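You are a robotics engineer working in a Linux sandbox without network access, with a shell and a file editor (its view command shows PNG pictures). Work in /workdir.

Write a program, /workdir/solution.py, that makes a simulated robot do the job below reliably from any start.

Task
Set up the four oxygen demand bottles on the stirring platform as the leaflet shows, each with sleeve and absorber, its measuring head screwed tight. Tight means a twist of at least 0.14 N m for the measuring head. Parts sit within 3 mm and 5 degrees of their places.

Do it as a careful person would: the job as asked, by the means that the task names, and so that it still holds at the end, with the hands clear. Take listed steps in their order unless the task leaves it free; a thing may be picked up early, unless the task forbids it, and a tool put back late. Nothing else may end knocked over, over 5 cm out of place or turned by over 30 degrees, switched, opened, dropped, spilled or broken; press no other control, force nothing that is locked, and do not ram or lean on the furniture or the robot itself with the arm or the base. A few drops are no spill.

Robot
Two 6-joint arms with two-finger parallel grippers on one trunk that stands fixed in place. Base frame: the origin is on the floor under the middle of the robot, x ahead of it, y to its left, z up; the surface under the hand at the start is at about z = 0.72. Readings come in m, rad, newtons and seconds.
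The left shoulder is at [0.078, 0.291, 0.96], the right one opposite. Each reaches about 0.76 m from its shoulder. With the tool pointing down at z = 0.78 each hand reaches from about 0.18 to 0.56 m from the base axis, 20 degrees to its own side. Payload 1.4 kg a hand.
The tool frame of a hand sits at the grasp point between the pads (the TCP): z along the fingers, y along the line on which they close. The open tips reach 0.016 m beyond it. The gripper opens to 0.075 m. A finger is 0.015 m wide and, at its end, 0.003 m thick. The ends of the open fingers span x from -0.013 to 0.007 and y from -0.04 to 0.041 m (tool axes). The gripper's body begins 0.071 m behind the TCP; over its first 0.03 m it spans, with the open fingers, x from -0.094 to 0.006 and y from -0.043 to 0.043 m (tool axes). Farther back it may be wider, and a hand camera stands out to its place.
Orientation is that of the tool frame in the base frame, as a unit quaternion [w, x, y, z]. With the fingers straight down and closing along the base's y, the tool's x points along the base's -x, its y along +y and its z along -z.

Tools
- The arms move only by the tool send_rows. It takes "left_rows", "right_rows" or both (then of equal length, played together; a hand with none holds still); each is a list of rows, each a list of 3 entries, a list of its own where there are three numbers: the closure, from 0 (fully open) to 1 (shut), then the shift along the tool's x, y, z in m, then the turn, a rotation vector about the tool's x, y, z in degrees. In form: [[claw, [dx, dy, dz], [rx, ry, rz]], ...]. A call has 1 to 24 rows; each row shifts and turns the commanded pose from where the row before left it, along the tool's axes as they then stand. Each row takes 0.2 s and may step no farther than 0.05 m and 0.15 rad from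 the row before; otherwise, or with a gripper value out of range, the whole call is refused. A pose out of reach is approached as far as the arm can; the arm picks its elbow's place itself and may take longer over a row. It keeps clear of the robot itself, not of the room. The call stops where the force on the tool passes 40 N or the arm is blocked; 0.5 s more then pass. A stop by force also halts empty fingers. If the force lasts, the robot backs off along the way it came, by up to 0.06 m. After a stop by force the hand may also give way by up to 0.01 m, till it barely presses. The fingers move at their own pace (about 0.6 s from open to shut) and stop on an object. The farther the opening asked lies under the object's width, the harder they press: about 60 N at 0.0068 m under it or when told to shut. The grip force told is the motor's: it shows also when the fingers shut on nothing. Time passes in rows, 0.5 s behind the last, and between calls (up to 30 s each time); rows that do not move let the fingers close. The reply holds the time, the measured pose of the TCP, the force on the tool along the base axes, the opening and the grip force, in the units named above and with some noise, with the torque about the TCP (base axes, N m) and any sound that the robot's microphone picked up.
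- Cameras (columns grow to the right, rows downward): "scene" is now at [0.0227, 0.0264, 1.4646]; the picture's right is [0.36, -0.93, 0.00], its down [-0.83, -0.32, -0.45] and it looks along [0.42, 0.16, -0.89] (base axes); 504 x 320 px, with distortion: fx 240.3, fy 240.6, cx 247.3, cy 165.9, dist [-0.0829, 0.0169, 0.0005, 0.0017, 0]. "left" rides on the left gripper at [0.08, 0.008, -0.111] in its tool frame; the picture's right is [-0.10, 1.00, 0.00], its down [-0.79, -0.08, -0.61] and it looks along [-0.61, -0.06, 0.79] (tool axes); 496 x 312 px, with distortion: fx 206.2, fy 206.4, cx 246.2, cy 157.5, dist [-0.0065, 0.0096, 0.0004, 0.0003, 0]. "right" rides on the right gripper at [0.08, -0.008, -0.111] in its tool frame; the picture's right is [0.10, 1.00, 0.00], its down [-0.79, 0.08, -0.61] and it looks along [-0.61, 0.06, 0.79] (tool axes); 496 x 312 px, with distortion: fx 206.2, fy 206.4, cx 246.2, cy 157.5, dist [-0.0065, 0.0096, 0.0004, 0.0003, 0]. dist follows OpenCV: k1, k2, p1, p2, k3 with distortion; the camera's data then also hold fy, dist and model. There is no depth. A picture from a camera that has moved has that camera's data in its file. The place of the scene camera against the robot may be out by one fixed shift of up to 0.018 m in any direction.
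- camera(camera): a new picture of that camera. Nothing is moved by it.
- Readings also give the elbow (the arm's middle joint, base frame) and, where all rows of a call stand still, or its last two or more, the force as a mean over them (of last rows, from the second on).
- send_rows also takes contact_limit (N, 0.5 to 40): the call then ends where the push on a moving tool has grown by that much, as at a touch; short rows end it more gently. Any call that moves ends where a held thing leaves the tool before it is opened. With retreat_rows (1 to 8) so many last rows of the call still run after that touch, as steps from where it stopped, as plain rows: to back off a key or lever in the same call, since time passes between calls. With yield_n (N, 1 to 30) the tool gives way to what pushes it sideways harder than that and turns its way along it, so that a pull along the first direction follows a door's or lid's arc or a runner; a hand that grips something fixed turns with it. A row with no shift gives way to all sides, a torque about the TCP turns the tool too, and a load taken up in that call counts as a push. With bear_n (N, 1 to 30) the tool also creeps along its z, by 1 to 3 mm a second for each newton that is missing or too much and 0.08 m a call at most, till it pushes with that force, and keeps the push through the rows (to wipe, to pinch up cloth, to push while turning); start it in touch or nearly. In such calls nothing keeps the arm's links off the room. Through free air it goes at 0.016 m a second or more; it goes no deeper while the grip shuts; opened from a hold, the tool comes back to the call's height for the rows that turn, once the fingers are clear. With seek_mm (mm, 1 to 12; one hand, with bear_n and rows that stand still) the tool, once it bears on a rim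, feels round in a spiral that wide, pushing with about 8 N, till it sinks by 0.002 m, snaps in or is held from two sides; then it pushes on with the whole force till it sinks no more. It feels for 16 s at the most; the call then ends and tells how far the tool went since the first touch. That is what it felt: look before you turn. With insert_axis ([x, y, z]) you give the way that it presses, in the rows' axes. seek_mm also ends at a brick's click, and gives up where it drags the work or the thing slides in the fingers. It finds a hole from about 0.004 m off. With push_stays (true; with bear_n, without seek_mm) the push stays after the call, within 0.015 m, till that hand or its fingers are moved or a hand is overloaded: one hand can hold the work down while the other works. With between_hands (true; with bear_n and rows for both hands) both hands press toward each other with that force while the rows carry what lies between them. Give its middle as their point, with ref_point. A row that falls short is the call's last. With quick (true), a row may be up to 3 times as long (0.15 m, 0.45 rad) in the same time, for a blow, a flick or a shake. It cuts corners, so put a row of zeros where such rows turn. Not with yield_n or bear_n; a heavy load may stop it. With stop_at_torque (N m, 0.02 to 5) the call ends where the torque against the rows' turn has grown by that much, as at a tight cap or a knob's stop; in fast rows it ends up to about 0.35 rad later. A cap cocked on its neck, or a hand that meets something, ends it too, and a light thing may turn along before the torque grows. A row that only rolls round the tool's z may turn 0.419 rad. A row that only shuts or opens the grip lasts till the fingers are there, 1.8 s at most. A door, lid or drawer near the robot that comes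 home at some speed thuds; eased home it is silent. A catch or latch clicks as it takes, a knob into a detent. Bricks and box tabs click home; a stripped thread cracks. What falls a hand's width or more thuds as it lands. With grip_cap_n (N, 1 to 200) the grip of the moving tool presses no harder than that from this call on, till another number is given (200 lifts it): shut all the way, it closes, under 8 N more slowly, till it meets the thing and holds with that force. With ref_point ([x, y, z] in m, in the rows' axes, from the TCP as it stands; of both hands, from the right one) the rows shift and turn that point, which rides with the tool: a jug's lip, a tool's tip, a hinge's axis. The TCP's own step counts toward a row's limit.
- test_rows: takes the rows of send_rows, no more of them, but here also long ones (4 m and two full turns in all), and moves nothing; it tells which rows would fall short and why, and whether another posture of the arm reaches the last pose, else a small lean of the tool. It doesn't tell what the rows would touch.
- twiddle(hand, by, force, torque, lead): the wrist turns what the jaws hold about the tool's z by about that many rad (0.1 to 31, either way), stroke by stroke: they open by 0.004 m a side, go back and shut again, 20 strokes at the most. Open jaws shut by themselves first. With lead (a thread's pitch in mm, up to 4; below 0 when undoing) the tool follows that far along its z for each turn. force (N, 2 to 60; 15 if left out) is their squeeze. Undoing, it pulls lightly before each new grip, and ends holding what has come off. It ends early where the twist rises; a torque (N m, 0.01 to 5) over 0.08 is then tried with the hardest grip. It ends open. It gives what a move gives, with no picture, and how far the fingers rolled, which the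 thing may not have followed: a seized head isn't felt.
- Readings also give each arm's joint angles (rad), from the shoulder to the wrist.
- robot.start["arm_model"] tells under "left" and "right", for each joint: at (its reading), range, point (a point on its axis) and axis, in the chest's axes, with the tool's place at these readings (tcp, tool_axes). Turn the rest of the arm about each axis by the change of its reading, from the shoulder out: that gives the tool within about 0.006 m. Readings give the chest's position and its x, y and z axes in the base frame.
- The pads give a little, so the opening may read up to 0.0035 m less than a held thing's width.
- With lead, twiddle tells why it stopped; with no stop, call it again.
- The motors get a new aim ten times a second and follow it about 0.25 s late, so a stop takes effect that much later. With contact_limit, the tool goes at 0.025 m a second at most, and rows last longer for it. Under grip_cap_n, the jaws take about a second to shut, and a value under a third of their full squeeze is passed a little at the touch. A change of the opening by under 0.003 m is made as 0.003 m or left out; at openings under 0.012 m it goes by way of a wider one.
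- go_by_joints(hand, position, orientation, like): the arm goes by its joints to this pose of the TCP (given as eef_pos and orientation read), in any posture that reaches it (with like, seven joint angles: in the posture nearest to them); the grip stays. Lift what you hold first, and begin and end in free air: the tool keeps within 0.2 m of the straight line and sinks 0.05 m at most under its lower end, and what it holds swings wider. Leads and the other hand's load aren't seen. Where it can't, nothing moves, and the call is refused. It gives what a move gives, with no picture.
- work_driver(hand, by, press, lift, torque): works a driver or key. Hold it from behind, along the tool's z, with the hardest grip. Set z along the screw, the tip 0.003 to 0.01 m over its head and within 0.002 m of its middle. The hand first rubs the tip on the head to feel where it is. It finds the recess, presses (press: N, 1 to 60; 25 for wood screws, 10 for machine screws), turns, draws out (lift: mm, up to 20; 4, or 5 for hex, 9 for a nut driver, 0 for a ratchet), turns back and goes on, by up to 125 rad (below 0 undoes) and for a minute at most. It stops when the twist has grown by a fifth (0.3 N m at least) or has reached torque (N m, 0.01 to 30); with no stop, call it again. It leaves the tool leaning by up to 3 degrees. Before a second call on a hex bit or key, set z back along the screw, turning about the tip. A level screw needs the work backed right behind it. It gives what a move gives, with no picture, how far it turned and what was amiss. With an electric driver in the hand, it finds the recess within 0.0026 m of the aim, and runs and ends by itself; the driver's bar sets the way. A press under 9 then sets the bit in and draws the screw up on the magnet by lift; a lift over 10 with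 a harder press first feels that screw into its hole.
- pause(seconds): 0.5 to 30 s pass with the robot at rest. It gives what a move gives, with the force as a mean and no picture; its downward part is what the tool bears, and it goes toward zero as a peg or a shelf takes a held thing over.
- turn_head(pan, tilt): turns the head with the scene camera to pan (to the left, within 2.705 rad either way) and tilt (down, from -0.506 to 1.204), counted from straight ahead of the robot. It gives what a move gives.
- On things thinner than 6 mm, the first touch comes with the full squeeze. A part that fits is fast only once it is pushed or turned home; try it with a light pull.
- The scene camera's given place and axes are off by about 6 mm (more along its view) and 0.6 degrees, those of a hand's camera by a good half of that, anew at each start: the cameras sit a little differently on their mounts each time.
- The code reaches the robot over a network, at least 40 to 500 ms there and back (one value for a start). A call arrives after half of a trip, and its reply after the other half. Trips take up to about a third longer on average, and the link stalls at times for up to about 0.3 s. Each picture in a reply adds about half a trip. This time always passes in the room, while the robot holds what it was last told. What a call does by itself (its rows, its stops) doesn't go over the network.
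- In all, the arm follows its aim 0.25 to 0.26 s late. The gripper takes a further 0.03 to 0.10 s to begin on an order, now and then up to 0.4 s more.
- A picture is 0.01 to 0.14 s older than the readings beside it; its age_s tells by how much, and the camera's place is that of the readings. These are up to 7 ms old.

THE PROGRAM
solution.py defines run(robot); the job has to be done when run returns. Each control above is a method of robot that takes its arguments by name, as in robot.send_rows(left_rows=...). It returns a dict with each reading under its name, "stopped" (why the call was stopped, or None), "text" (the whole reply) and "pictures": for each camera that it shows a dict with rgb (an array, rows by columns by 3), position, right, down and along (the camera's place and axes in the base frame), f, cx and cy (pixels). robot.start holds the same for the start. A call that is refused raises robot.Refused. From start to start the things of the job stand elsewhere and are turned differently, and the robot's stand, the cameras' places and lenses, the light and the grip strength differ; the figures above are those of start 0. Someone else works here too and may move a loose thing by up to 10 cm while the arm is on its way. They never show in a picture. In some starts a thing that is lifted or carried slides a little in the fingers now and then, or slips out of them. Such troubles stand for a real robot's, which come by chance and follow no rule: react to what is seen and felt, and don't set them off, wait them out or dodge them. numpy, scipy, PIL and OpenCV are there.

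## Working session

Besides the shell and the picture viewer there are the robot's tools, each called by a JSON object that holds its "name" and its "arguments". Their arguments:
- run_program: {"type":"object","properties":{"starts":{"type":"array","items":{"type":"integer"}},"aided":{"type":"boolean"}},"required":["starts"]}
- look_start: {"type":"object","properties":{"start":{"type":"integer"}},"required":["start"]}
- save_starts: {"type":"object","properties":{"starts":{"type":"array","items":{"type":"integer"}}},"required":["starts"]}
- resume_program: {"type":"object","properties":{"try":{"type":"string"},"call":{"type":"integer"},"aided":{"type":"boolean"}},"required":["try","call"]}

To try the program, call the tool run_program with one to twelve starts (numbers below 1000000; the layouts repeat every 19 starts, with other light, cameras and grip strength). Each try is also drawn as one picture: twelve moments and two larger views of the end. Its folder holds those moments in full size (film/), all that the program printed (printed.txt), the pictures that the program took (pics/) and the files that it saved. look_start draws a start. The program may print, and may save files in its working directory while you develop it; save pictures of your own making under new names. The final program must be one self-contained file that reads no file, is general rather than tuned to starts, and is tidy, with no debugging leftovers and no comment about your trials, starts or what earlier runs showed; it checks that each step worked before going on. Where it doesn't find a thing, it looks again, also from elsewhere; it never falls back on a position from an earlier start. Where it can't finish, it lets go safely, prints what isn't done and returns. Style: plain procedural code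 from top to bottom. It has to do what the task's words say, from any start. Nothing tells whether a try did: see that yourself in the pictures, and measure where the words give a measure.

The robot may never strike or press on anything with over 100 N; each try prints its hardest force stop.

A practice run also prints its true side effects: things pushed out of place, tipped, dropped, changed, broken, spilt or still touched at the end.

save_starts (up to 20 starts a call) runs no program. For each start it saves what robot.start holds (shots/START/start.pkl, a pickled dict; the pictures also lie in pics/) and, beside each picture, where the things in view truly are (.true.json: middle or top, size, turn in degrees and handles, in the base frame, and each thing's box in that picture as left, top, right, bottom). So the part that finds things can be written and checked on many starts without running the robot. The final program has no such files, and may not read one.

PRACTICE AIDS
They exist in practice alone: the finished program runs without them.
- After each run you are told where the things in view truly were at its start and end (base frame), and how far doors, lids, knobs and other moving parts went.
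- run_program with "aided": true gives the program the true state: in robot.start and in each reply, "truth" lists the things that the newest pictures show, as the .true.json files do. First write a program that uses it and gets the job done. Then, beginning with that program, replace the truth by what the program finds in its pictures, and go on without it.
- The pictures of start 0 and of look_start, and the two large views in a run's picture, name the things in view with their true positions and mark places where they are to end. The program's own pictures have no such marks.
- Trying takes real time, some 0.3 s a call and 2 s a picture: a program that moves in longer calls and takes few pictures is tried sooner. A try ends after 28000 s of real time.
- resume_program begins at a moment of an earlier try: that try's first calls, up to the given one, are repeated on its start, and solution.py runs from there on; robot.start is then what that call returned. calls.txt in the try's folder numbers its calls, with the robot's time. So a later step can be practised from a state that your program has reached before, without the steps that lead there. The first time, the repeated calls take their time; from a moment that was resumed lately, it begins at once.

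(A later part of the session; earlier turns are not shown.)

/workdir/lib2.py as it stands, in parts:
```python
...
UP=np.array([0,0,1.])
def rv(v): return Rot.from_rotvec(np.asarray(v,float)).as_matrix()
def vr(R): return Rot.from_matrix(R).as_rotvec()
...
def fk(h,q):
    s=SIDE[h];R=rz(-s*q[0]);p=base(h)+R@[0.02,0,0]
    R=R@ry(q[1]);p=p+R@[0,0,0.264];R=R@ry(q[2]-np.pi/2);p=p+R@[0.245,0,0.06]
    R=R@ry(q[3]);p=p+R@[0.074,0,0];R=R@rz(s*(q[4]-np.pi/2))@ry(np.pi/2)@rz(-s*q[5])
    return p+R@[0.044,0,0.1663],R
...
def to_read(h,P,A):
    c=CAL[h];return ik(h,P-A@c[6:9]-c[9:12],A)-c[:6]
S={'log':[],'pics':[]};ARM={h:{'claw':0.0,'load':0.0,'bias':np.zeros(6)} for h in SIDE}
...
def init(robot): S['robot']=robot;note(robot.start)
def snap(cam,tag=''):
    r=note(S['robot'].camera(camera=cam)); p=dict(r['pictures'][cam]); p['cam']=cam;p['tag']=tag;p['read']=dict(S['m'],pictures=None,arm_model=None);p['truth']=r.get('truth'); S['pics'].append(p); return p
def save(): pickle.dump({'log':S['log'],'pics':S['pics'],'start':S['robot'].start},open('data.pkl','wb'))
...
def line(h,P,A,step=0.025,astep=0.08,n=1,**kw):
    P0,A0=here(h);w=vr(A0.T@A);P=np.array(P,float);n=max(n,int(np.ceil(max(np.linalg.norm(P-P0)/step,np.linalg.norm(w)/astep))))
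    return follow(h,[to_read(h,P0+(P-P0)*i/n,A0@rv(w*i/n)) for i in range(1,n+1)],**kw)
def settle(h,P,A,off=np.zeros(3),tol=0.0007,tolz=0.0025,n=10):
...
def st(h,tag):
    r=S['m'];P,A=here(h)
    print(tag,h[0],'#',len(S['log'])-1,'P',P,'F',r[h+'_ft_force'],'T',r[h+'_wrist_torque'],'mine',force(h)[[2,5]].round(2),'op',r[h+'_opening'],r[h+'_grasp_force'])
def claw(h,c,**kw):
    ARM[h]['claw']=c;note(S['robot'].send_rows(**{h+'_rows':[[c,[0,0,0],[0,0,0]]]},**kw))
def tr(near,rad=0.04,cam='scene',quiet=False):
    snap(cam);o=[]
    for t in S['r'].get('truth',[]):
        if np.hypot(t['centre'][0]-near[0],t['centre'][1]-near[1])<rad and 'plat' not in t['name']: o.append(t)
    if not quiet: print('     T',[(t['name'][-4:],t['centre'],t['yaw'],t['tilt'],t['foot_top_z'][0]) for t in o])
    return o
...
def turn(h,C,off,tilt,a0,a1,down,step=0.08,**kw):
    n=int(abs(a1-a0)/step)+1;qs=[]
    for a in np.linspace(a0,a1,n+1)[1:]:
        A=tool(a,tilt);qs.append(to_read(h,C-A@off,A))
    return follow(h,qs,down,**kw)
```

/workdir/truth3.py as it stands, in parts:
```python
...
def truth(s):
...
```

View /workdir/v/a.png

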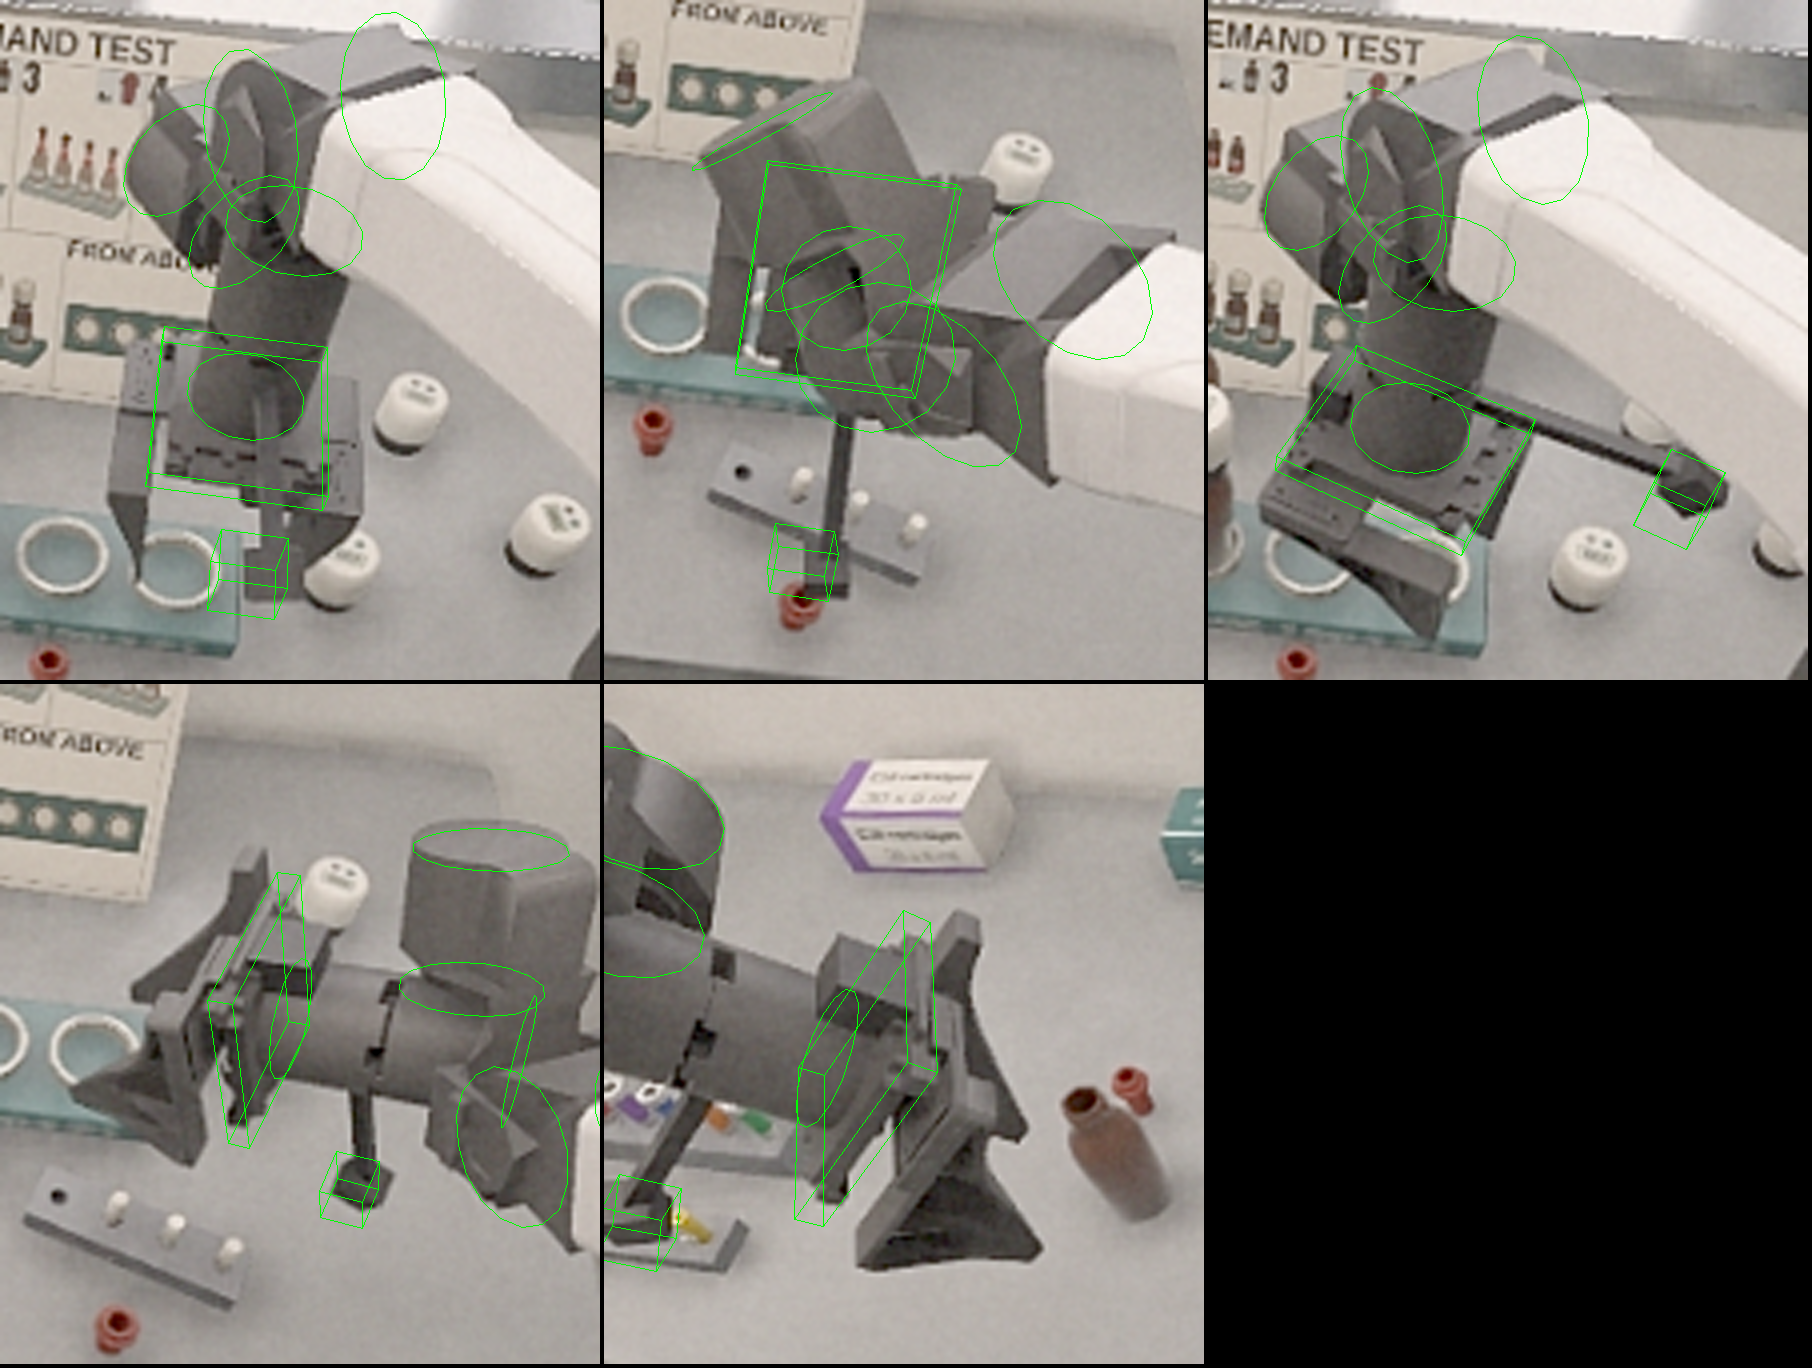

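```bash
cd /workdir && python3 - <<'E'
import pickle
d=pickle.load(open('shots/0/start.pkl','rb'))
print([(j['range']) for j in d['arm_model']['left']['joints']] if 'joints' in d['arm_model']['left'] else d['arm_model']['left'])
E
cat > geo.py <<'E'
import numpy as np
SIDE={'left':1.0,'right':-1.0};UP=np.array([0,0,1.])
def base(h): return np.array([0.06,0.3*SIDE[h],0.96])
def azim(h,p): return np.arctan2(p[1]-base(h)[1],p[0]-base(h)[0])
def tool(az,tilt):
    az,tilt=np.broadcast_arrays(az,tilt);ca,sa,ct,st=np.cos(az),np.sin(az),np.cos(tilt),np.sin(tilt)
    return np.stack([np.stack([-ca*ct,-sa,ca*st],-1),np.stack([-sa*ct,ca,sa*st],-1),np.stack([-st,0*ca,-ct],-1)],-2)
def ik(h,P,A):
    w=P-0.1663*A[...,2]-0.044*A[...,0]-base(h);psi=np.arctan2(w[...,1],w[...,0]);c,s=np.cos(psi),np.sin(psi)
    x,z=[(c*A[...,0,k]+s*A[...,1,k],c*A[...,1,k]-s*A[...,0,k],A[...,2,k]) for k in(0,2)]
    phi=np.arctan2(z[0],z[2])-np.pi/2;phi=(phi+np.pi/2)%(2*np.pi)-np.pi/2;dl=np.arcsin(np.clip(z[1],-1,1));cp,sp=np.cos(phi),np.sin(phi)
    roll=np.arctan2(np.cos(dl)*x[1]+np.sin(dl)*(sp*x[2]-cp*x[0]),-sp*x[0]-cp*x[2])
    r=np.hypot(w[...,0],w[...,1])-0.02-0.074*cp;u=w[...,2]+0.074*sp;l1,l2=0.264,0.25224
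    bend=np.arccos(np.clip((r*r+u*u-l1*l1-l2*l2)/(2*l1*l2),-1,1))
    q1=np.arctan2(r,u)-np.arctan2(l2*np.sin(bend),l1+l2*np.cos(bend));q2=bend+0.24017
    return np.stack([-SIDE[h]*psi,q1,q2,phi-q1-q2+np.pi/2,np.pi/2+SIDE[h]*dl,-SIDE[h]*roll],-1)
LO=np.array([-1.5,-1.4,0.62,-1.47,0.25,-1.95]);HI=np.array([2.0,1.9,2.9,1.47,2.9,1.95])
def within(q): return np.minimum(q-LO,HI-q).min(-1)
def hand_balls(op):
    b=[]
    for s in(-1,1):
        for x,w,z,r in[(1,1.5,13,3),(3,3,2,4),(-9,3,2,4),(2,5,-11,6),(-17,5,-11,6),(0,8,-24,8),(-24,7,-24,8),(-4,11,-39,11),(-20,11,-39,11),(-34,11,-39,11),(-6,12,-56,13),(-28,12,-56,13),(-50,12,-58,13),(-76,12,-62,12)]: b.append([x,s*(w+op*500),z,r])
    b+=[[x,y,-76,13] for x in(-5,-31,-57,-83) for y in(-32,0,32)]
    b+=[[-44,0,z,31] for z in(-105,-135,-166,-190)]+[[-82,0,-92,18],[-90,0,-166,36],[-108,0,-166,34],[5,0,-120,8],[25,0,-120,8],[45,0,-120,8],[62,0,-120,8],[83,0,-117,17]]
    return np.array(b)/1000
def balls(h,P,A,op):
    b=hand_balls(op);X=P[...,None,:]+b[:,:3]@np.swapaxes(A,-1,-2);q=ik(h,P,A)
    e=np.stack([np.cos(q[...,0]),-SIDE[h]*np.sin(q[...,0]),0*q[...,0]],-1);d=lambda a:np.sin(a)[...,None]*e+np.cos(a)[...,None]*UP
    el=base(h)+0.02*e+0.264*d(q[...,1]);f=d(q[...,1]+q[...,2]);el2=el+0.06*d(q[...,1]+q[...,2]-np.pi/2)
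    Y=np.stack([el,el2+0.06*f,el2+0.12*f,el2+0.18*f,el2+0.245*f],-2)
    return np.concatenate([X,Y],-2),np.r_[b[:,3],0.06,0.045,0.04,0.04,0.045]
def gap(X,r,posts):
    posts=np.asarray(posts).reshape(-1,4);dr=np.hypot(X[...,None,0]-posts[:,0],X[...,None,1]-posts[:,1])-posts[:,2];dz=X[...,None,2]-posts[:,3]
    d=np.hypot(np.maximum(dr,0),np.maximum(dz,0))+np.minimum(np.maximum(dr,dz),0)
    return (np.minimum(d.min(-1,initial=1),X[...,2]-0.72)-r).min(-1)
E
cat > t16.py <<'E'
from geo import *;from truth3 import truth
import lib2
for i in range(5):
    P=np.array([.4,.1,.9])+np.random.randn(3)*.05;A=tool(np.random.randn()*.5,np.random.rand()*1.2-.2)@lib2.rv(np.random.randn(3)*.2);assert abs(ik('left',P,A)-lib2.ik('left',P,A)).max()<1e-9
assert abs(tool(.3,.5)-lib2.tool(.3,.5)).max()<1e-9
D=np.radians
for s in range(19):
    o,pl=truth(s);u=np.array([np.cos(pl[1]),np.sin(pl[1]),0]);u*=np.sign(u[1]);R=[pl[0]+u*x*.088 for x in(-1.5,-.5,.5,1.5)];out=[]
    for i,c in enumerate(R):
        posts=[[*(pl[0]+u*x)[:2],.055,.762] for x in np.linspace(-.135,.135,7)]
        for j,b in enumerate(R):
            if j!=i: posts+=[[*b[:2],.028,.845],[*b[:2],.026,.921]]
        caps=np.array([c_ for k,c_ in o if k=='capsule']);posts+=[[*c_[:2],.03,.745] for c_ in caps]
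        best=[]
        for h1,h2 in[('left','right'),('right','left')]:
            az,tl,z,sh=[a.ravel() for a in np.meshgrid(D(np.arange(-120,121,5)),D(np.arange(45,80,5)),[.79,.805,.82],[0.004])]
            A=tool(az,tl);P=np.c_[np.tile(c[:2],(len(z),1)),z]-A[...,2]*sh[:,None];X,r=balls(h1,P,A,0.064)
            ok=(within(ik(h1,P,A))>0)&(gap(X,r,posts)>0.004)&(gap(X[:,14*2:],r[28:],[[*c[:2],.026,.921]])>0.004)
            azs=D(np.arange(-150,151,7.5));bb=(0,)
            for t2 in D(np.arange(0,81,10)):
                A2=tool(azs,t2);P2=np.r_[c[:2],.9]-A2[...,2]*0.004;X2,r2=balls(h2,P2,A2,0.062);ok2=(within(ik(h2,P2,A2))>0)&(gap(X2,r2,posts)>0.004)
                if not ok2.any(): continue
                for k in np.flatnonzero(ok):
                    g=(np.linalg.norm(X2[ok2][:,:,None]-X[k],axis=-1)-r2[:,None]-r).min((1,2));good=np.zeros(len(azs),bool);good[ok2]=g>0.012
                    runs=''.join('1' if x else '0' for x in good).split('0');n=max(map(len,runs))-1
                    if n*7.5>bb[0]: a=azs[''.join('1' if x else '0' for x in good).find('1'*(n+1))];bb=(n*7.5,*np.degrees([az[k],tl[k]]).round(),z[k],*np.degrees([a,t2]).round())
            best.append(' '.join(f'{x:g}' for x in bb))
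        out.append(f"r{np.hypot(*(c-base('left'))[:2]):.2f}/{np.hypot(*(c-base('right'))[:2]):.2f} L[{best[0]}] R[{best[1]}]")
    print(s,' | '.join(out))
E
time python3 t16.py
```

```text
{'at': [0.45728, 0.12462, 0.0, 1.66801, 1.34495, 1.5776, 0.4564], 'range': [[-2.58309, 3.01942], [-1.53589, 2.05949], [0.0, 0.0], [0.03491, 3.05433], [-1.53589, 1.53589], [0.03491, 3.10669], [-2.05949, 2.05949]], 'point': [[0.06, 0.3, -0.0409], [0.0779, 0.2911, 0.0], [0.0779, 0.2911, 0.0], [0.1074, 0.2767, 0.262], [0.3336, 0.1653, 0.2666], [0.3694, 0.1477, 0.1928], [0.3342, 0.1653, 0.1573]], 'axis': [[0.0, 0.0, -1.0], [0.4416, 0.8972, 0.0], [0.0, 0.0, 0.0], [0.4416, 0.8972, 0.0], [0.4416, 0.8972, 0.0], [0.8972, -0.4416, 0.004], [-0.0067, -0.0044, 1.0]], 'slides': [False, False, False, False, False, False, False], 'tcp': [0.291, 0.1659, 0.026], 'tool_axes': [[-1.0, 0.0009, -0.0067], [0.0008, 1.0, 0.0044], [0.0067, 0.0044, -1.0]]}
0 r0.60/0.59 L[0] R[37.5 95 75 0.79 -68 40] | r0.55/0.64 L[7.5 -10 75 0.79 22 50] R[30 -10 75 0.79 -68 30] | r0.52/0.69 L[0] R[37.5 0 75 0.79 -60 20] | r0.50/0.75 L[0] R[0]
1 r0.43/0.55 L[0] R[120 120 75 0.79 -120 30] | r0.40/0.63 L[0] R[120 -10 75 0.79 -68 0] | r0.40/0.70 L[0] R[0] | r0.41/0.78 L[0] R[0]
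2 r0.64/0.57 L[22.5 25 75 0.79 53 40] R[15 20 75 0.79 -22 50] | r0.61/0.63 L[7.5 -30 75 0.79 0 50] R[7.5 -30 75 0.79 -68 50] | r0.60/0.69 L[0] R[22.5 0 75 0.79 -53 40] | r0.60/0.76 L[0] R[0]
3 r0.59/0.51 L[0] R[52.5 100 75 0.79 -75 40] | r0.54/0.55 L[30 -10 75 0.79 15 30] R[30 -10 75 0.79 -68 30] | r0.50/0.61 L[22.5 -15 75 0.79 15 40] R[37.5 -15 75 0.79 -75 20] | r0.48/0.67 L[0] R[120 -5 75 0.79 -68 10]
4 r0.53/0.38 L[45 -20 75 0.82 -45 0] R[82.5 100 75 0.79 -105 30] | r0.47/0.44 L[45 -20 75 0.82 -45 0] R[0] | r0.42/0.50 L[37.5 -10 75 0.79 7 20] R[120 -15 75 0.79 -75 0] | r0.38/0.57 L[52.5 -95 75 0.79 30 40] R[120 -15 75 0.79 -75 0]
5 r0.49/0.56 L[22.5 40 75 0.79 68 40] R[97.5 110 75 0.79 -112 20] | r0.45/0.61 L[0] R[30 20 75 0.82 15 0] | r0.42/0.68 L[0] R[120 5 75 0.79 -53 0] | r0.41/0.75 L[0] R[0]
6 r0.57/0.54 L[0] R[60 100 75 0.79 -82 40] | r0.52/0.59 L[0] R[0] | r0.48/0.64 L[0] R[120 -10 75 0.79 -68 10] | r0.46/0.71 L[0] R[120 15 75 0.79 -45 10]
7 r0.50/0.53 L[30 -10 75 0.79 15 30] R[97.5 110 75 0.79 -112 20] | r0.45/0.59 L[22.5 -15 75 0.79 15 40] R[120 -15 75 0.79 -75 10] | r0.43/0.66 L[7.5 10 75 0.79 45 50] R[120 0 75 0.79 -60 0] | r0.42/0.73 L[0] R[0]
8 r0.50/0.49 L[37.5 -20 75 0.79 0 20] R[97.5 110 75 0.79 -112 20] | r0.46/0.55 L[30 -20 75 0.79 7 30] R[120 -20 75 0.79 -82 10] | r0.43/0.62 L[15 0 75 0.79 38 40] R[120 -15 75 0.79 -75 0] | r0.42/0.70 L[0] R[45 10 75 0.82 -15 0]
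9 r0.70/0.59 L[22.5 -15 75 0.79 15 40] R[0] | r0.65/0.62 L[7.5 15 75 0.79 45 50] R[7.5 15 75 0.79 -22 50] | r0.61/0.67 L[0] R[7.5 -10 75 0.79 -45 40] | r0.58/0.72 L[0] R[22.5 15 75 0.79 -38 40]
10 r0.54/0.43 L[120 25 75 0.79 -38 0] R[75 100 75 0.79 -98 30] | r0.49/0.48 L[30 -15 75 0.805 -53 10] R[30 -15 75 0.805 -53 10] | r0.44/0.54 L[30 -10 75 0.79 15 30] R[120 -15 75 0.79 -75 0] | r0.41/0.61 L[37.5 -90 75 0.79 38 40] R[120 -15 75 0.79 -75 0]
11 r0.56/0.47 L[0] R[52.5 100 75 0.79 -75 30] | r0.50/0.51 L[37.5 -5 75 0.79 15 20] R[37.5 -5 75 0.79 -60 20] | r0.44/0.55 L[30 -5 75 0.79 22 30] R[120 -5 75 0.79 -68 0] | r0.40/0.61 L[37.5 -90 75 0.79 38 40] R[120 -10 75 0.79 -68 0]
12 r0.48/0.56 L[30 -10 75 0.79 15 30] R[120 -15 75 0.79 -75 10] | r0.45/0.63 L[7.5 10 75 0.79 45 50] R[120 -15 75 0.79 -75 10] | r0.43/0.69 L[0] R[120 10 75 0.79 -53 0] | r0.43/0.76 L[0] R[0]
13 r0.41/0.47 L[45 30 75 0.79 45 10] R[120 105 75 0.79 -135 30] | r0.37/0.54 L[0] R[45 -20 75 0.82 -45 0] | r0.34/0.61 L[0] R[120 -5 75 0.79 -68 0] | r0.34/0.69 L[0] R[0]
14 r0.43/0.52 L[30 35 75 0.79 60 20] R[120 105 75 0.79 -135 30] | r0.38/0.58 L[0] R[45 -10 75 0.82 -30 0] | r0.35/0.65 L[0] R[120 0 75 0.79 -60 0] | r0.35/0.72 L[0] R[0]
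15 r0.60/0.51 L[37.5 -10 75 0.79 7 20] R[45 100 75 0.79 -68 40] | r0.55/0.55 L[30 -10 75 0.79 15 30] R[30 -10 75 0.79 -68 30] | r0.50/0.60 L[22.5 -5 75 0.79 22 40] R[37.5 -10 75 0.79 -68 20] | r0.47/0.66 L[7.5 -90 75 0.79 53 50] R[120 -5 75 0.79 -68 10]
16 r0.58/0.42 L[120 -10 75 0.79 -68 0] R[60 95 75 0.79 -90 40] | r0.54/0.48 L[0] R[0] | r0.51/0.55 L[30 -25 75 0.79 0 30] R[37.5 -30 75 0.79 -90 20] | r0.49/0.62 L[30 -95 75 0.79 30 40] R[37.5 -20 75 0.79 -75 20]
17 r0.49/0.46 L[120 20 75 0.79 -38 10] R[112.5 110 75 0.79 -128 20] | r0.43/0.52 L[0] R[45 -15 75 0.82 -38 0] | r0.39/0.59 L[0] R[120 -10 75 0.79 -68 0] | r0.37/0.66 L[22.5 -75 75 0.79 53 50] R[120 5 75 0.79 -53 0]
18 r0.53/0.67 L[0] R[45 90 75 0.79 -75 30] | r0.46/0.69 L[0] R[120 20 75 0.79 -38 10] | r0.40/0.71 L[0] R[120 25 75 0.79 -38 0] | r0.36/0.75 L[0] R[0]
real	1m6.937s
user	1m5.413s
sys	0m1.176s
```

```bash
cd /workdir && cat > e12.py <<'E'
def run(robot):
    init(robot);h='right';ARM[h]['claw']=1
    ARM[h]['cmd']=fk(h,np.array([0.6143576883485814, 0.8586659812450304, 1.152434100751733, 0.2975010388178234, 1.0973662227490484, -0.36032969120662517]))
    claw(h,0.1);R=np.array([0.521,0.098]);out=[]
    ARM['left']['claw']=0.1
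    line('left',[0.36,0.22,0.88],tool(-0.5,1.1))
    for az2,t2 in[(60,50),(35,45)]:
        A=tool(*np.radians([az2,t2]));P=np.r_[R,0.905]-A[:,2]*0.006;line(h,P,A);settle(h,P,A);q2=ARM[h]['q']
        for az in(-40,-25,-10,5):
            s=''
            for t in(60,70,78):
                for z in(0.79,0.815):
                    A=tool(*np.radians([az,t]));P0,A0=ARM['left']['cmd'];rows=[];qs=[]
                    for d in[0.08,0.06,0.05,0.04,0.03,0.025,0.02,0.015,0.01,0.005,0]:
                        q=to_read('left',np.r_[R,z]-A[:,2]*d,A);P1,A1=fk('left',q);rows.append([0.1,(A0.T@(P1-P0)).tolist(),np.degrees(vr(A0.T@A1)).tolist()]);P0,A0=P1,A1;qs.append(q)
                    r=robot.test_rows(left_rows=rows);out.append((q2,qs,r['text'],az2,t2,az,t,z))
    print(r.keys());pickle.dump(out,open('probe.pkl','wb'))
E
cat lib2.py e12.py > solution.py
```

```text
(no output)
```

{"name": "resume_program", "arguments": {"try": "012_start3", "call": 313}}

```text
start 3: the program ran to its end; ended at 458 s after 60 calls; force stops 0; side effects: none; picture: runs/016_start3/film.png
truly, at the start (base frame, m): stirring platform middle [0.521, 0.054, 0.741], turned -91.0 degrees; oxygen demand bottle middle [0.694, 0.385, 0.782], turned -129.0 degrees; rubber sleeve middle [0.363, 0.016, 0.743], turned -117.0 degrees; absorber capsule middle [0.4, -0.059, 0.752], turned -109.0 degrees; oxygen demand bottle middle [0.476, 0.333, 0.782], turned 84.0 degrees; rubber sleeve middle [0.545, 0.458, 0.743], turned -144.0 degrees; absorber capsule middle [0.386, -0.099, 0.752], turned -109.0 degrees; oxygen demand bottle middle [0.46, 0.432, 0.782], turned 119.0 degrees; rubber sleeve middle [0.422, 0.01, 0.743], turned 90.0 degrees; absorber capsule middle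 [0.372, -0.138, 0.752], turned -109.0 degrees; oxygen demand bottle middle [0.66, 0.127, 0.782], turned 75.0 degrees; rubber sleeve middle [0.298, -0.102, 0.743], turned 77.0 degrees; absorber capsule middle [0.359, -0.178, 0.752], turned -109.0 degrees; measuring head middle [0.396, -0.297, 0.747], turned 153.0 degrees; measuring head middle [0.542, -0.209, 0.747], turned 75.0 degrees; measuring head middle [0.716, -0.278, 0.747], turned 68.0 degrees
truly, at the end (base frame, m): stirring platform middle [0.521, 0.054, 0.741], turned -91.0 degrees; oxygen demand bottle middle [0.694, 0.385, 0.782], turned -129.0 degrees; oxygen demand bottle middle [0.521, 0.099, 0.81], turned -126.0 degrees; rubber sleeve middle [0.545, 0.458, 0.743], turned -144.0 degrees; absorber capsule middle [0.385, -0.098, 0.752], turned -109.0 degrees; oxygen demand bottle middle [0.46, 0.432, 0.782], turned 119.0 degrees; rubber sleeve middle [0.422, 0.01, 0.743], turned 90.0 degrees; absorber capsule middle [0.372, -0.138, 0.752], turned -109.0 degrees; oxygen demand bottle middle [0.66, 0.127, 0.782], turned 75.0 degrees; rubber sleeve middle [0.298, -0.102, 0.743], turned 77.0 degrees; absorber capsule middle [0.358, -0.178, 0.752], turned -109.0 degrees; measuring head middle [0.521, 0.099, 0.886], turned 30.0 degrees; measuring head middle [0.542, -0.209, 0.747], turned 75.0 degrees; sleeve holder middle [0.368, 0.2, 0.731], turned -90.0 degrees; oxygen demand leaflet middle [0.814, 0.083, 0.853], turned -92.0 degrees; absorber holder middle [0.379, -0.118, 0.731], turned -109.0 degrees
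dict_keys(['stopped', 'text', 'every row is in reach', 'pictures'])
```

```bash
cd /workdir && python3 - <<'E'
import pickle
o=pickle.load(open('runs/016_start3/probe.pkl','rb'))
for x in o: print(x[3:],x[2][:230].replace('\n','|'))
E
```

```text
(60, 50, -40, 60, 0.79) left hand would fall short: row 9, 10, 11 (row 9: the arm would meet the other arm; short by 0.007 m and 0.0 rad; no clear posture reaches the last pose from here; it does with the tool turned by [-0.087, 0.105, -0.227] rad about 
(60, 50, -40, 60, 0.815) left hand would fall short: row 7, 8, 9, 10, 11 (row 7: the arm would meet the other arm; short by 0.003 m and 0.0 rad; no clear posture reaches the last pose from here; it does with the tool turned by [-0.087, 0.105, -0.227] rad 
(60, 50, -40, 70, 0.79) every row is in reach
(60, 50, -40, 70, 0.815) every row is in reach
(60, 50, -40, 78, 0.79) every row is in reach
(60, 50, -40, 78, 0.815) every row is in reach
(60, 50, -25, 60, 0.79) left hand would fall short: row 8, 9, 10, 11 (row 8: the arm would meet the other arm; short by 0.006 m and 0.0 rad; no clear posture reaches the last pose from here; it does with the tool turned by [0.0, -0.209, 0.14] rad about t
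(60, 50, -25, 60, 0.815) left hand would fall short: row 8, 9, 10, 11 (row 8: the arm would meet the other arm; short by 0.004 m and 0.0 rad; no clear posture reaches the last pose from here; it does with the tool turned by [0.105, -0.07, 0.227] rad about
(60, 50, -25, 70, 0.79) every row is in reach
(60, 50, -25, 70, 0.815) every row is in reach
(60, 50, -25, 78, 0.79) every row is in reach
(60, 50, -25, 78, 0.815) every row is in reach
(60, 50, -10, 60, 0.79) left hand would fall short: row 9, 10, 11 (row 9: the arm would meet the other arm; short by 0.008 m and 0.0 rad; no clear posture reaches the last pose from here; it does with the tool turned by [0.052, -0.209, 0.14] rad about th
(60, 50, -10, 60, 0.815) left hand would fall short: row 11 (row 11: the arm would meet the other arm; short by 0.006 m and 0.0 rad; no clear posture reaches the last pose from here; it does with the tool turned by [0.122, -0.035, 0.227] rad about the bas
(60, 50, -10, 70, 0.79) every row is in reach
(60, 50, -10, 70, 0.815) every row is in reach
(60, 50, -10, 78, 0.79) every row is in reach
(60, 50, -10, 78, 0.815) every row is in reach
(60, 50, 5, 60, 0.79) left hand would fall short: row 10, 11 (row 10: the arm would meet the other arm; short by 0.006 m and 0.0 rad; no clear posture reaches the last pose from here; it does with the tool turned by [0.105, -0.192, 0.14] rad about the 
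(60, 50, 5, 60, 0.815) left hand would fall short: row 11 (row 11: the arm would meet the other arm; short by 0.005 m and 0.0 rad; no clear posture reaches the last pose from here; it does with the tool turned by [0.105, -0.192, 0.14] rad about the base
(60, 50, 5, 70, 0.79) every row is in reach
(60, 50, 5, 70, 0.815) every row is in reach
(60, 50, 5, 78, 0.79) every row is in reach
(60, 50, 5, 78, 0.815) every row is in reach
(35, 45, -40, 60, 0.79) left hand would fall short: row 8, 9, 10, 11 (row 8: the arm would meet the other arm; short by 0.007 m and 0.0 rad; no clear posture reaches the last pose from here; it does with the tool turned by [-0.052, -0.209, 0.14] rad abou
(35, 45, -40, 60, 0.815) left hand would fall short: row 10, 11 (row 10: the arm would meet the other arm; short by 0.005 m and 0.0 rad; no clear posture reaches the last pose from here; it does with the tool turned by [-0.052, -0.209, 0.14] rad about the
(35, 45, -40, 70, 0.79) every row is in reach
(35, 45, -40, 70, 0.815) every row is in reach
(35, 45, -40, 78, 0.79) every row is in reach
(35, 45, -40, 78, 0.815) every row is in reach
(35, 45, -25, 60, 0.79) left hand would fall short: row 10, 11 (row 10: the arm would meet the other arm; short by 0.007 m and 0.0 rad; no clear posture reaches the last pose from here; it does with the tool turned by [0.0, -0.209, 0.14] rad about the ba
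(35, 45, -25, 60, 0.815) every row is in reach
(35, 45, -25, 70, 0.79) every row is in reach
(35, 45, -25, 70, 0.815) every row is in reach
(35, 45, -25, 78, 0.79) every row is in reach
(35, 45, -25, 78, 0.815) every row is in reach
(35, 45, -10, 60, 0.79) left hand would fall short: row 10, 11 (row 10: the arm would meet the other arm; short by 0.004 m and 0.0 rad; no clear posture reaches the last pose from here; it does with the tool turned by [0.052, -0.209, 0.14] rad about the 
(35, 45, -10, 60, 0.815) left hand would fall short: row 8, 9, 10, 11 (row 8: the arm would meet the other arm; short by 0.007 m and 0.0 rad; no clear posture reaches the last pose from here; it does with the tool turned by [-0.122, 0.035, -0.227] rad abo
(35, 45, -10, 70, 0.79) every row is in reach
(35, 45, -10, 70, 0.815) every row is in reach
(35, 45, -10, 78, 0.79) every row is in reach
(35, 45, -10, 78, 0.815) every row is in reach
(35, 45, 5, 60, 0.79) left hand would fall short: row 5, 6, 7, 8, 9, 10, 11 (row 5: the arm would meet the other arm; short by 0.006 m and 0.0 rad; no clear posture reaches the last pose from here; it does with the tool turned by [0.017, -0.262, -0.017
(35, 45, 5, 60, 0.815) left hand would fall short: row 5, 6, 7, 8, 9, 10, 11 (row 5: the arm would meet the other arm; short by 0.01 m and 0.0 rad; no clear posture reaches the last pose from here; it does with the tool turned by [0.017, -0.262, -0.017]
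(35, 45, 5, 70, 0.79) left hand would fall short: row 11 (row 11: the arm would meet the other arm; short by 0.007 m and 0.0 rad; no clear posture reaches the last pose from here; it does with the tool turned by [-0.087, 0.017, -0.244] rad about the ba
(35, 45, 5, 70, 0.815) every row is in reach
(35, 45, 5, 78, 0.79) every row is in reach
(35, 45, 5, 78, 0.815) every row is in reach
```

```bash
cd /workdir && cat > t17.py <<'E'
import pickle,re,lib2
from geo import *
o=pickle.load(open('runs/016_start3/probe.pkl','rb'))
for q2,qs,text,*k in o:
    m=re.search(r'short: row (\d+)',text);f=int(m.group(1)) if m else 0;g=[];gt=[]
    for q in qs:
        X,r=balls('left',*lib2.fk('left',q),0.0675);X2,r2=balls('right',*lib2.fk('right',q2),0.0675)
        d=np.linalg.norm(X[:,None]-X2,axis=-1)-r[:,None]-r2;g.append(d.min());w=np.unravel_index(d.argmin(),d.shape)
    print(k,f,(np.array(g)*1e3).round().astype(int),w[0],w[1])
E
python3 t17.py
```

```text
[60, 50, -40, 60, 0.79] 9 [ 22   8   2  -3  -8  -9 -10 -12 -13 -15 -14] 44 15
[60, 50, -40, 60, 0.815] 7 [ 17   1  -4  -9 -16 -19 -19 -19 -23 -22 -17] 44 20
[60, 50, -40, 70, 0.79] 0 [ 46  34  27  20  12   7   3  -2  -7 -10 -11] 38 15
[60, 50, -40, 70, 0.815] 0 [ 40  24  16  10   3  -1  -5  -8 -11 -14 -14] 38 18
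[60, 50, -40, 78, 0.79] 0 [66 52 45 37 27 23 18 14  9  5  2] 38 14
[60, 50, -40, 78, 0.815] 0 [57 40 32 25 19 16 12  8  5  1 -3] 38 18
[60, 50, -25, 60, 0.79] 8 [ 17   5   1  -6 -11 -15 -17 -16 -19 -23 -19] 44 17
[60, 50, -25, 60, 0.815] 8 [ 12   0 -10 -17 -17 -17 -20 -22 -20 -17 -15] 44 20
[60, 50, -25, 70, 0.79] 0 [44 30 23 15  8  5  1 -2 -5 -5 -7] 38 15
[60, 50, -25, 70, 0.815] 0 [ 34  20  13   6   0  -1  -3  -7 -11 -13 -12] 38 19
[60, 50, -25, 78, 0.79] 0 [64 50 42 34 26 22 18 14 11  8  5] 38 15
[60, 50, -25, 78, 0.815] 0 [52 38 31 25 17 14 10  5  1 -3 -7] 38 19
[60, 50, -10, 60, 0.79] 9 [ 13   0  -7 -10 -15 -14 -16 -19 -18 -15 -13] 44 17
[60, 50, -10, 60, 0.815] 11 [ 13  -1  -8 -12 -16 -17 -19 -21 -21 -19 -15] 44 21
[60, 50, -10, 70, 0.79] 0 [41 26 19 13  7  4  2  1 -1 -2 -3] 39 14
[60, 50, -10, 70, 0.815] 0 [ 35  19  11   4  -5  -9 -13 -15 -14 -17 -19] 44 21
[60, 50, -10, 78, 0.79] 0 [63 47 39 32 25 22 19 16 14 11  9] 38 17
[60, 50, -10, 78, 0.815] 0 [52 37 29 21 12  8  4  1 -2 -5 -9] 38 19
[60, 50, 5, 60, 0.79] 10 [  9  -4  -5  -8 -10 -11 -11 -10 -10 -14 -12] 39 16
[60, 50, 5, 60, 0.815] 11 [ 13  -5 -15 -25 -24 -29 -27 -22 -18 -16 -13] 44 21
[60, 50, 5, 70, 0.79] 0 [38 24 19 14 10  9  7  5  2  0 -3] 39 15
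[60, 50, 5, 70, 0.815] 0 [ 34  15   6  -1  -7  -8  -9 -11 -12 -13 -15] 44 21
[60, 50, 5, 78, 0.79] 0 [53 46 40 34 28 26 23 20 17 14 11] 39 17
[60, 50, 5, 78, 0.815] 0 [49 34 26 18 12  9  6  3  0 -2 -2] 38 21
[35, 45, -40, 60, 0.79] 8 [ 12  -2  -8 -12 -16 -16 -20 -21 -18 -15 -13] 44 17
[35, 45, -40, 60, 0.815] 10 [ 13  -3  -9 -15 -16 -18 -21 -21 -19 -16 -16] 40 19
[35, 45, -40, 70, 0.79] 0 [39 23 17 11  4  2  0 -3 -5 -5 -7] 44 17
[35, 45, -40, 70, 0.815] 0 [ 33  17   9   1  -7 -11 -14 -14 -17 -18 -19] 44 21
[35, 45, -40, 78, 0.79] 0 [60 44 37 30 22 19 16 13  9  7  5] 38 17
[35, 45, -40, 78, 0.815] 0 [ 51  36  27  18  10   6   2  -1  -5  -9 -12] 38 19
[35, 45, -25, 60, 0.79] 10 [  8  -3  -7  -8 -12 -12 -11 -11 -15 -14 -11] 46 24
[35, 45, -25, 60, 0.815] 0 [ 12  -8 -18 -24 -27 -29 -25 -20 -16 -14 -12] 40 19
[35, 45, -25, 70, 0.79] 0 [36 24 18 12  9  6  5  2  0 -3 -6] 39 15
[35, 45, -25, 70, 0.815] 0 [ 31  13   5  -2  -7  -9 -11 -12 -13 -15 -16] 44 21
[35, 45, -25, 78, 0.79] 0 [59 45 38 31 26 23 20 17 14 11  7] 39 15
[35, 45, -25, 78, 0.815] 0 [50 33 24 17 11  7  4  1 -1 -3 -4] 38 19
[35, 45, -10, 60, 0.79] 10 [ 13   2  -3  -7 -11 -12 -11 -14 -14 -11 -16] 46 30
[35, 45, -10, 60, 0.815] 8 [  9  -7 -12 -14 -16 -19 -18 -14 -15 -15 -12] 36 17
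[35, 45, -10, 70, 0.79] 0 [24 27 21 15 10  7  4  2  0 -3 -5] 39 17
[35, 45, -10, 70, 0.815] 0 [ 19  18  10   3  -1  -5  -8 -10 -11 -11 -13] 39 19
[35, 45, -10, 78, 0.79] 0 [36 35 37 34 28 25 21 18 15 13  9] 39 17
[35, 45, -10, 78, 0.815] 0 [25 22 24 21 15 11  7  4  1 -2 -4] 39 19
[35, 45, 5, 60, 0.79] 5 [  7   1  -3  -6  -9 -10 -13 -13 -13 -16 -13] 39 17
[35, 45, 5, 60, 0.815] 5 [ -5  -5 -10 -18 -21 -17 -18 -17 -14 -11 -12] 27 18
[35, 45, 5, 70, 0.79] 11 [ 4 13 20 19 13 11  9  6  4  2  0] 39 17
[35, 45, 5, 70, 0.815] 0 [ -4   7  11   4  -3  -5  -7  -9 -13 -15 -15] 39 21
[35, 45, 5, 78, 0.79] 0 [14 16 20 25 25 22 19 17 14 12 11] 46 51
[35, 45, 5, 78, 0.815] 0 [-6  4  7 13 16 13 10  8  4  1 -2] 39 21
```

```bash
cd /workdir && cat > t18.py <<'E'
from geo import *;from truth3 import truth
import sys
D=np.radians
def search(h1,h2,c,posts,stroke=3):
    az,tl,z,sh=[a.ravel() for a in np.meshgrid(D(np.arange(-120,121,6)),D([66,70,74,78,82]),[.795,.805,.815,.825],[0.008])]
    A=tool(az,tl);P=np.c_[np.tile(c[:2],(len(z),1)),z]-A[...,2]*sh[:,None];ok=within(ik(h1,P,A))>0;az,tl,z,A,P=az[ok],tl[ok],z[ok],A[ok],P[ok]
    if not len(z): return (-99,)
    X,r=balls(h1,P,A,0.062);g1=np.minimum(np.minimum(gap(X,r,posts),gap(X[:,28:],r[28:],[[*c[:2],.026,.921]])),(X[...,2]-r).min(1)-FLOOR)
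    azs=D(np.arange(-150,151,8));bb=(-99,)
    for t2 in D(np.arange(0,91,10)):
        A2=tool(azs,t2);P2=np.r_[c[:2],.908]-A2[...,2]*0.005;X2,r2=balls(h2,P2,A2,0.056);g2=np.where(within(ik(h2,P2,A2))>0,gap(X2,r2,posts),-1);ok2=g2>0
        if ok2.sum()<=stroke: continue
        for k in np.argsort(-g1):
            if g1[k]*1e3<=max(bb[0],0): break
            g=g2.copy();g[ok2]=np.minimum(g[ok2],(np.linalg.norm(X2[ok2][:,:,None]-X[k],axis=-1)-r2[:,None]-r).min((1,2)))
            m=np.minimum(np.lib.stride_tricks.sliding_window_view(g,stroke+1).min(1),g1[k]);j=m.argmax()
            if m[j]*1e3>bb[0]: bb=(round(m[j]*1e3),*np.degrees([az[k],tl[k]]).round(),z[k],*np.degrees([azs[j],t2]).round())
    return bb
FLOOR=0.742
for s in range(19):
    o,pl=truth(s);u=np.array([np.cos(pl[1]),np.sin(pl[1]),0]);u*=np.sign(u[1]);R=[pl[0]+u*x*.088 for x in(-1.5,-.5,.5,1.5)];out=[]
    for i,c in enumerate(R):
        posts=[[*(pl[0]+u*x)[:2],.055,.762] for x in np.linspace(-.135,.135,7)]
        for j,b in enumerate(R):
            if j!=i: posts+=[[*b[:2],.028,.84],[*b[:2],.026,.921] if j>i else [*b[:2],.016,.893]]
        best=[' '.join(f'{x:g}' for x in search(h1,h2,c,posts)) for h1,h2 in[('left','right'),('right','left')]]
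        out.append(f"{np.hypot(*(c-base('left'))[:2]):.2f}/{np.hypot(*(c-base('right'))[:2]):.2f} L[{best[0]}] R[{best[1]}]".replace('0.','.'))
    print(s,' | '.join(out))
E
time python3 t18.py
```

```text
0 .60/.59 L[5 18 78 .825 42 40] R[15 96 74 .825 -62 40] | .55/.64 L[1 -18 82 .825 66 70] R[11 12 78 .825 -38 30] | .52/.69 L[1 -18 82 .825 42 60] R[11 0 78 .825 -54 20] | .50/.75 L[10 -78 74 .825 42 80] R[-99]
1 .43/.55 L[11 0 78 .825 26 30] R[20 66 74 .825 50 0] | .40/.63 L[4 -24 74 .825 90 80] R[20 -6 74 .825 -22 0] | .40/.70 L[0 -24 70 .795 58 70] R[1 12 82 .825 -78 60] | .41/.78 L[-99] R[-99]
2 .64/.57 L[11 -24 78 .825 2 30] R[11 84 74 .825 -70 50] | .61/.63 L[4 -30 78 .825 42 50] R[4 0 78 .825 -46 40] | .60/.69 L[1 -30 82 .825 26 60] R[5 -6 78 .825 -54 40] | .60/.76 L[1 -72 82 .825 26 90] R[-99]
3 .59/.51 L[11 -12 78 .825 10 20] R[16 102 74 .825 -70 40] | .54/.55 L[11 0 78 .825 26 30] R[11 12 78 .825 -38 30] | .50/.61 L[5 18 78 .825 42 40] R[11 6 78 .825 -54 20] | .48/.67 L[17 -90 74 .825 50 70] R[11 12 74 .825 -30 10]
4 .53/.38 L[20 0 74 .825 -14 0] R[19 90 74 .825 -102 30] | .47/.44 L[19 0 74 .825 -14 0] R[11 -12 74 .825 -54 10] | .42/.50 L[11 -6 78 .825 18 20] R[19 0 74 .825 -14 0] | .38/.57 L[20 -90 74 .825 74 40] R[20 -12 74 .825 -22 0]
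5 .49/.56 L[11 24 78 .825 50 30] R[19 90 74 .825 -102 30] | .45/.61 L[5 18 78 .825 42 40] R[13 12 74 .825 26 0] | .42/.68 L[1 12 70 .795 34 60] R[19 6 74 .825 -6 0] | .41/.75 L[7 -66 74 .815 50 80] R[-99]
6 .57/.54 L[11 24 78 .825 50 30] R[16 102 74 .825 -70 40] | .52/.59 L[5 18 78 .825 42 40] R[11 0 78 .825 -54 20] | .48/.64 L[3 -18 78 .825 50 50] R[11 12 74 .825 -30 10] | .46/.71 L[16 -84 74 .825 50 70] R[11 12 74 .825 -30 10]
7 .50/.53 L[11 24 78 .825 50 30] R[19 90 74 .825 -102 30] | .45/.59 L[6 -18 78 .825 74 50] R[12 12 74 .825 34 0] | .43/.66 L[1 12 78 .815 34 50] R[20 0 74 .825 -14 0] | .42/.73 L[11 -72 74 .825 50 80] R[1 24 82 .825 -110 0]
8 .50/.49 L[11 12 78 .825 -38 20] R[19 90 74 .825 -102 30] | .46/.55 L[11 0 78 .825 26 30] R[11 -12 74 .825 -54 10] | .43/.62 L[4 -24 74 .815 66 50] R[20 -6 74 .825 -22 0] | .42/.70 L[11 -78 74 .815 42 60] R[6 12 78 .825 -94 40]
9 .70/.59 L[5 -6 78 .825 18 40] R[4 78 74 .815 -46 60] | .65/.62 L[1 -18 82 .825 42 60] R[1 18 82 .825 -70 60] | .61/.67 L[1 -18 82 .825 42 60] R[5 18 78 .825 -30 40] | .58/.72 L[14 -84 74 .825 42 80] R[5 18 78 .825 -30 40]
10 .54/.43 L[20 0 74 .825 -14 0] R[19 96 74 .825 -94 30] | .49/.48 L[11 0 74 .825 18 10] R[11 -12 78 .825 -70 20] | .44/.54 L[11 0 78 .825 26 30] R[16 0 74 .825 2 0] | .41/.61 L[17 -90 74 .825 58 50] R[20 -12 74 .825 -22 0]
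11 .56/.47 L[11 0 74 .825 18 10] R[16 102 74 .825 -70 40] | .50/.51 L[11 18 78 .825 42 20] R[11 12 78 .825 -102 20] | .44/.55 L[11 0 78 .825 26 30] R[17 12 74 .825 10 0] | .40/.61 L[18 -90 74 .825 58 70] R[20 -12 74 .825 -22 0]
12 .48/.56 L[11 0 78 .825 26 30] R[19 90 74 .825 -102 30] | .45/.63 L[3 -18 78 .825 58 50] R[12 12 74 .825 34 0] | .43/.69 L[1 12 70 .795 34 60] R[12 12 74 .825 -30 0] | .43/.76 L[3 -66 74 .825 42 90] R[-99]
13 .41/.47 L[13 -12 74 .825 -54 0] R[20 60 74 .825 50 0] | .37/.54 L[10 6 78 .825 34 30] R[20 -6 74 .825 -22 0] | .34/.61 L[1 18 74 .815 42 40] R[20 -6 74 .825 -22 0] | .34/.69 L[10 -66 74 .815 50 60] R[1 18 82 .825 -78 60]
14 .43/.52 L[11 18 78 .825 42 20] R[20 72 74 .825 58 0] | .38/.58 L[5 18 78 .825 42 40] R[19 6 74 .825 -6 0] | .35/.65 L[1 18 70 .795 42 50] R[19 6 74 .825 -6 0] | .35/.72 L[9 -60 74 .815 58 70] R[-99]
15 .60/.51 L[11 0 78 .825 26 20] R[16 102 74 .825 -70 40] | .55/.55 L[11 0 78 .825 26 30] R[11 12 78 .825 -38 30] | .50/.60 L[5 18 78 .825 42 40] R[11 -6 78 .825 -62 20] | .47/.66 L[17 -90 74 .825 50 70] R[11 12 74 .825 -30 10]
16 .58/.42 L[20 -12 74 .825 -22 0] R[18 96 74 .825 -86 40] | .54/.48 L[11 -24 74 .825 -6 10] R[11 -12 78 .825 -62 30] | .51/.55 L[11 -24 78 .825 2 30] R[11 -6 78 .825 -62 20] | .49/.62 L[16 -90 74 .825 50 50] R[11 -6 78 .825 -62 20]
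17 .49/.46 L[11 0 74 .825 18 10] R[19 114 74 .825 -78 30] | .43/.52 L[11 6 78 .825 34 20] R[20 0 74 .825 -14 0] | .39/.59 L[5 18 78 .825 42 40] R[20 0 74 .825 -14 0] | .37/.66 L[14 -78 74 .825 50 70] R[18 6 74 .825 -14 0]
18 .53/.67 L[1 24 70 .795 50 60] R[14 84 74 .825 -78 30] | .46/.69 L[1 18 70 .795 42 60] R[13 42 74 .825 58 0] | .40/.71 L[-6 18 70 .795 42 70] R[20 36 74 .825 26 0] | .36/.75 L[8 -60 74 .815 58 90] R[11 48 78 .825 -54 0]
real	0m22.970s
user	0m22.589s
sys	0m0.476s
```

```bash
cd /workdir && cat > e13.py <<'E'
def run(robot):
    init(robot);h='right';g='left';ARM[h]['claw']=1;D=np.radians
    ARM[h]['cmd']=fk(h,np.array([0.6143576883485814, 0.8586659812450304, 1.152434100751733, 0.2975010388178234, 1.0973662227490484, -0.36032969120662517]))
    claw(h,0.15);R=np.array([0.521,0.0985]);t=D(42)
    A=tool(D(66),t);C=np.r_[R,0.908];off=np.array([0,0,0.005]);line(h,C-A@off,A);settle(h,C-A@off,A,off);claw(h,1,grip_cap_n=60)
    ARM[g]['claw']=0.08;B=tool(D(15),D(78));G=np.r_[R,0.825]-B[:,2]*0.008
    line(g,[0.36,0.22,0.90],tool(-0.3,1.1));line(g,G-B[:,2]*0.06,B);settle(g,G-B[:,2]*0.06,B,tol=0.0015);snap(g);line(g,G,B,0.01);settle(g,G,B,tol=0.0012);snap(g);snap(h);claw(g,1,grip_cap_n=60);st(g,'hold')
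    def rep(tag):
        o=tr(R,quiet=True);Y={t_['name'][-4:]:t_['yaw'] for t_ in o};m=S['m']
        print(tag,len(S['log'])-2,'T',m[h+'_wrist_torque'][2],m[g+'_wrist_torque'][2],'e',np.degrees(ik(h,*ARM[h]['cmd'])-ARM[h]['q'])[4:].round(1),np.degrees(ik(g,*ARM[g]['cmd'])-ARM[g]['q'])[4:].round(1),Y.get('ttle'),(Y.get('head',0)-Y.get('ttle',0))%360,[t_['tilt'] for t_ in o][-1:])
    rep('start')
    for k in range(4):
        for a in range(66,42,-4):
            turn(h,C,off,t,D(a),D(a-4),0,0.03);rep(f'{k} {a-4}')
        if k==0: snap(g);snap(h)
        turn(h,C,off,t,D(42),D(45),0,0.03);claw(h,0.18);turn(h,C,off,t,D(45),D(66),0);settle(h,C-A@off,A,off,tol=0.001);claw(h,1)
    save()
E
cat lib2.py e13.py > solution.py
```

```text
(no output)
```

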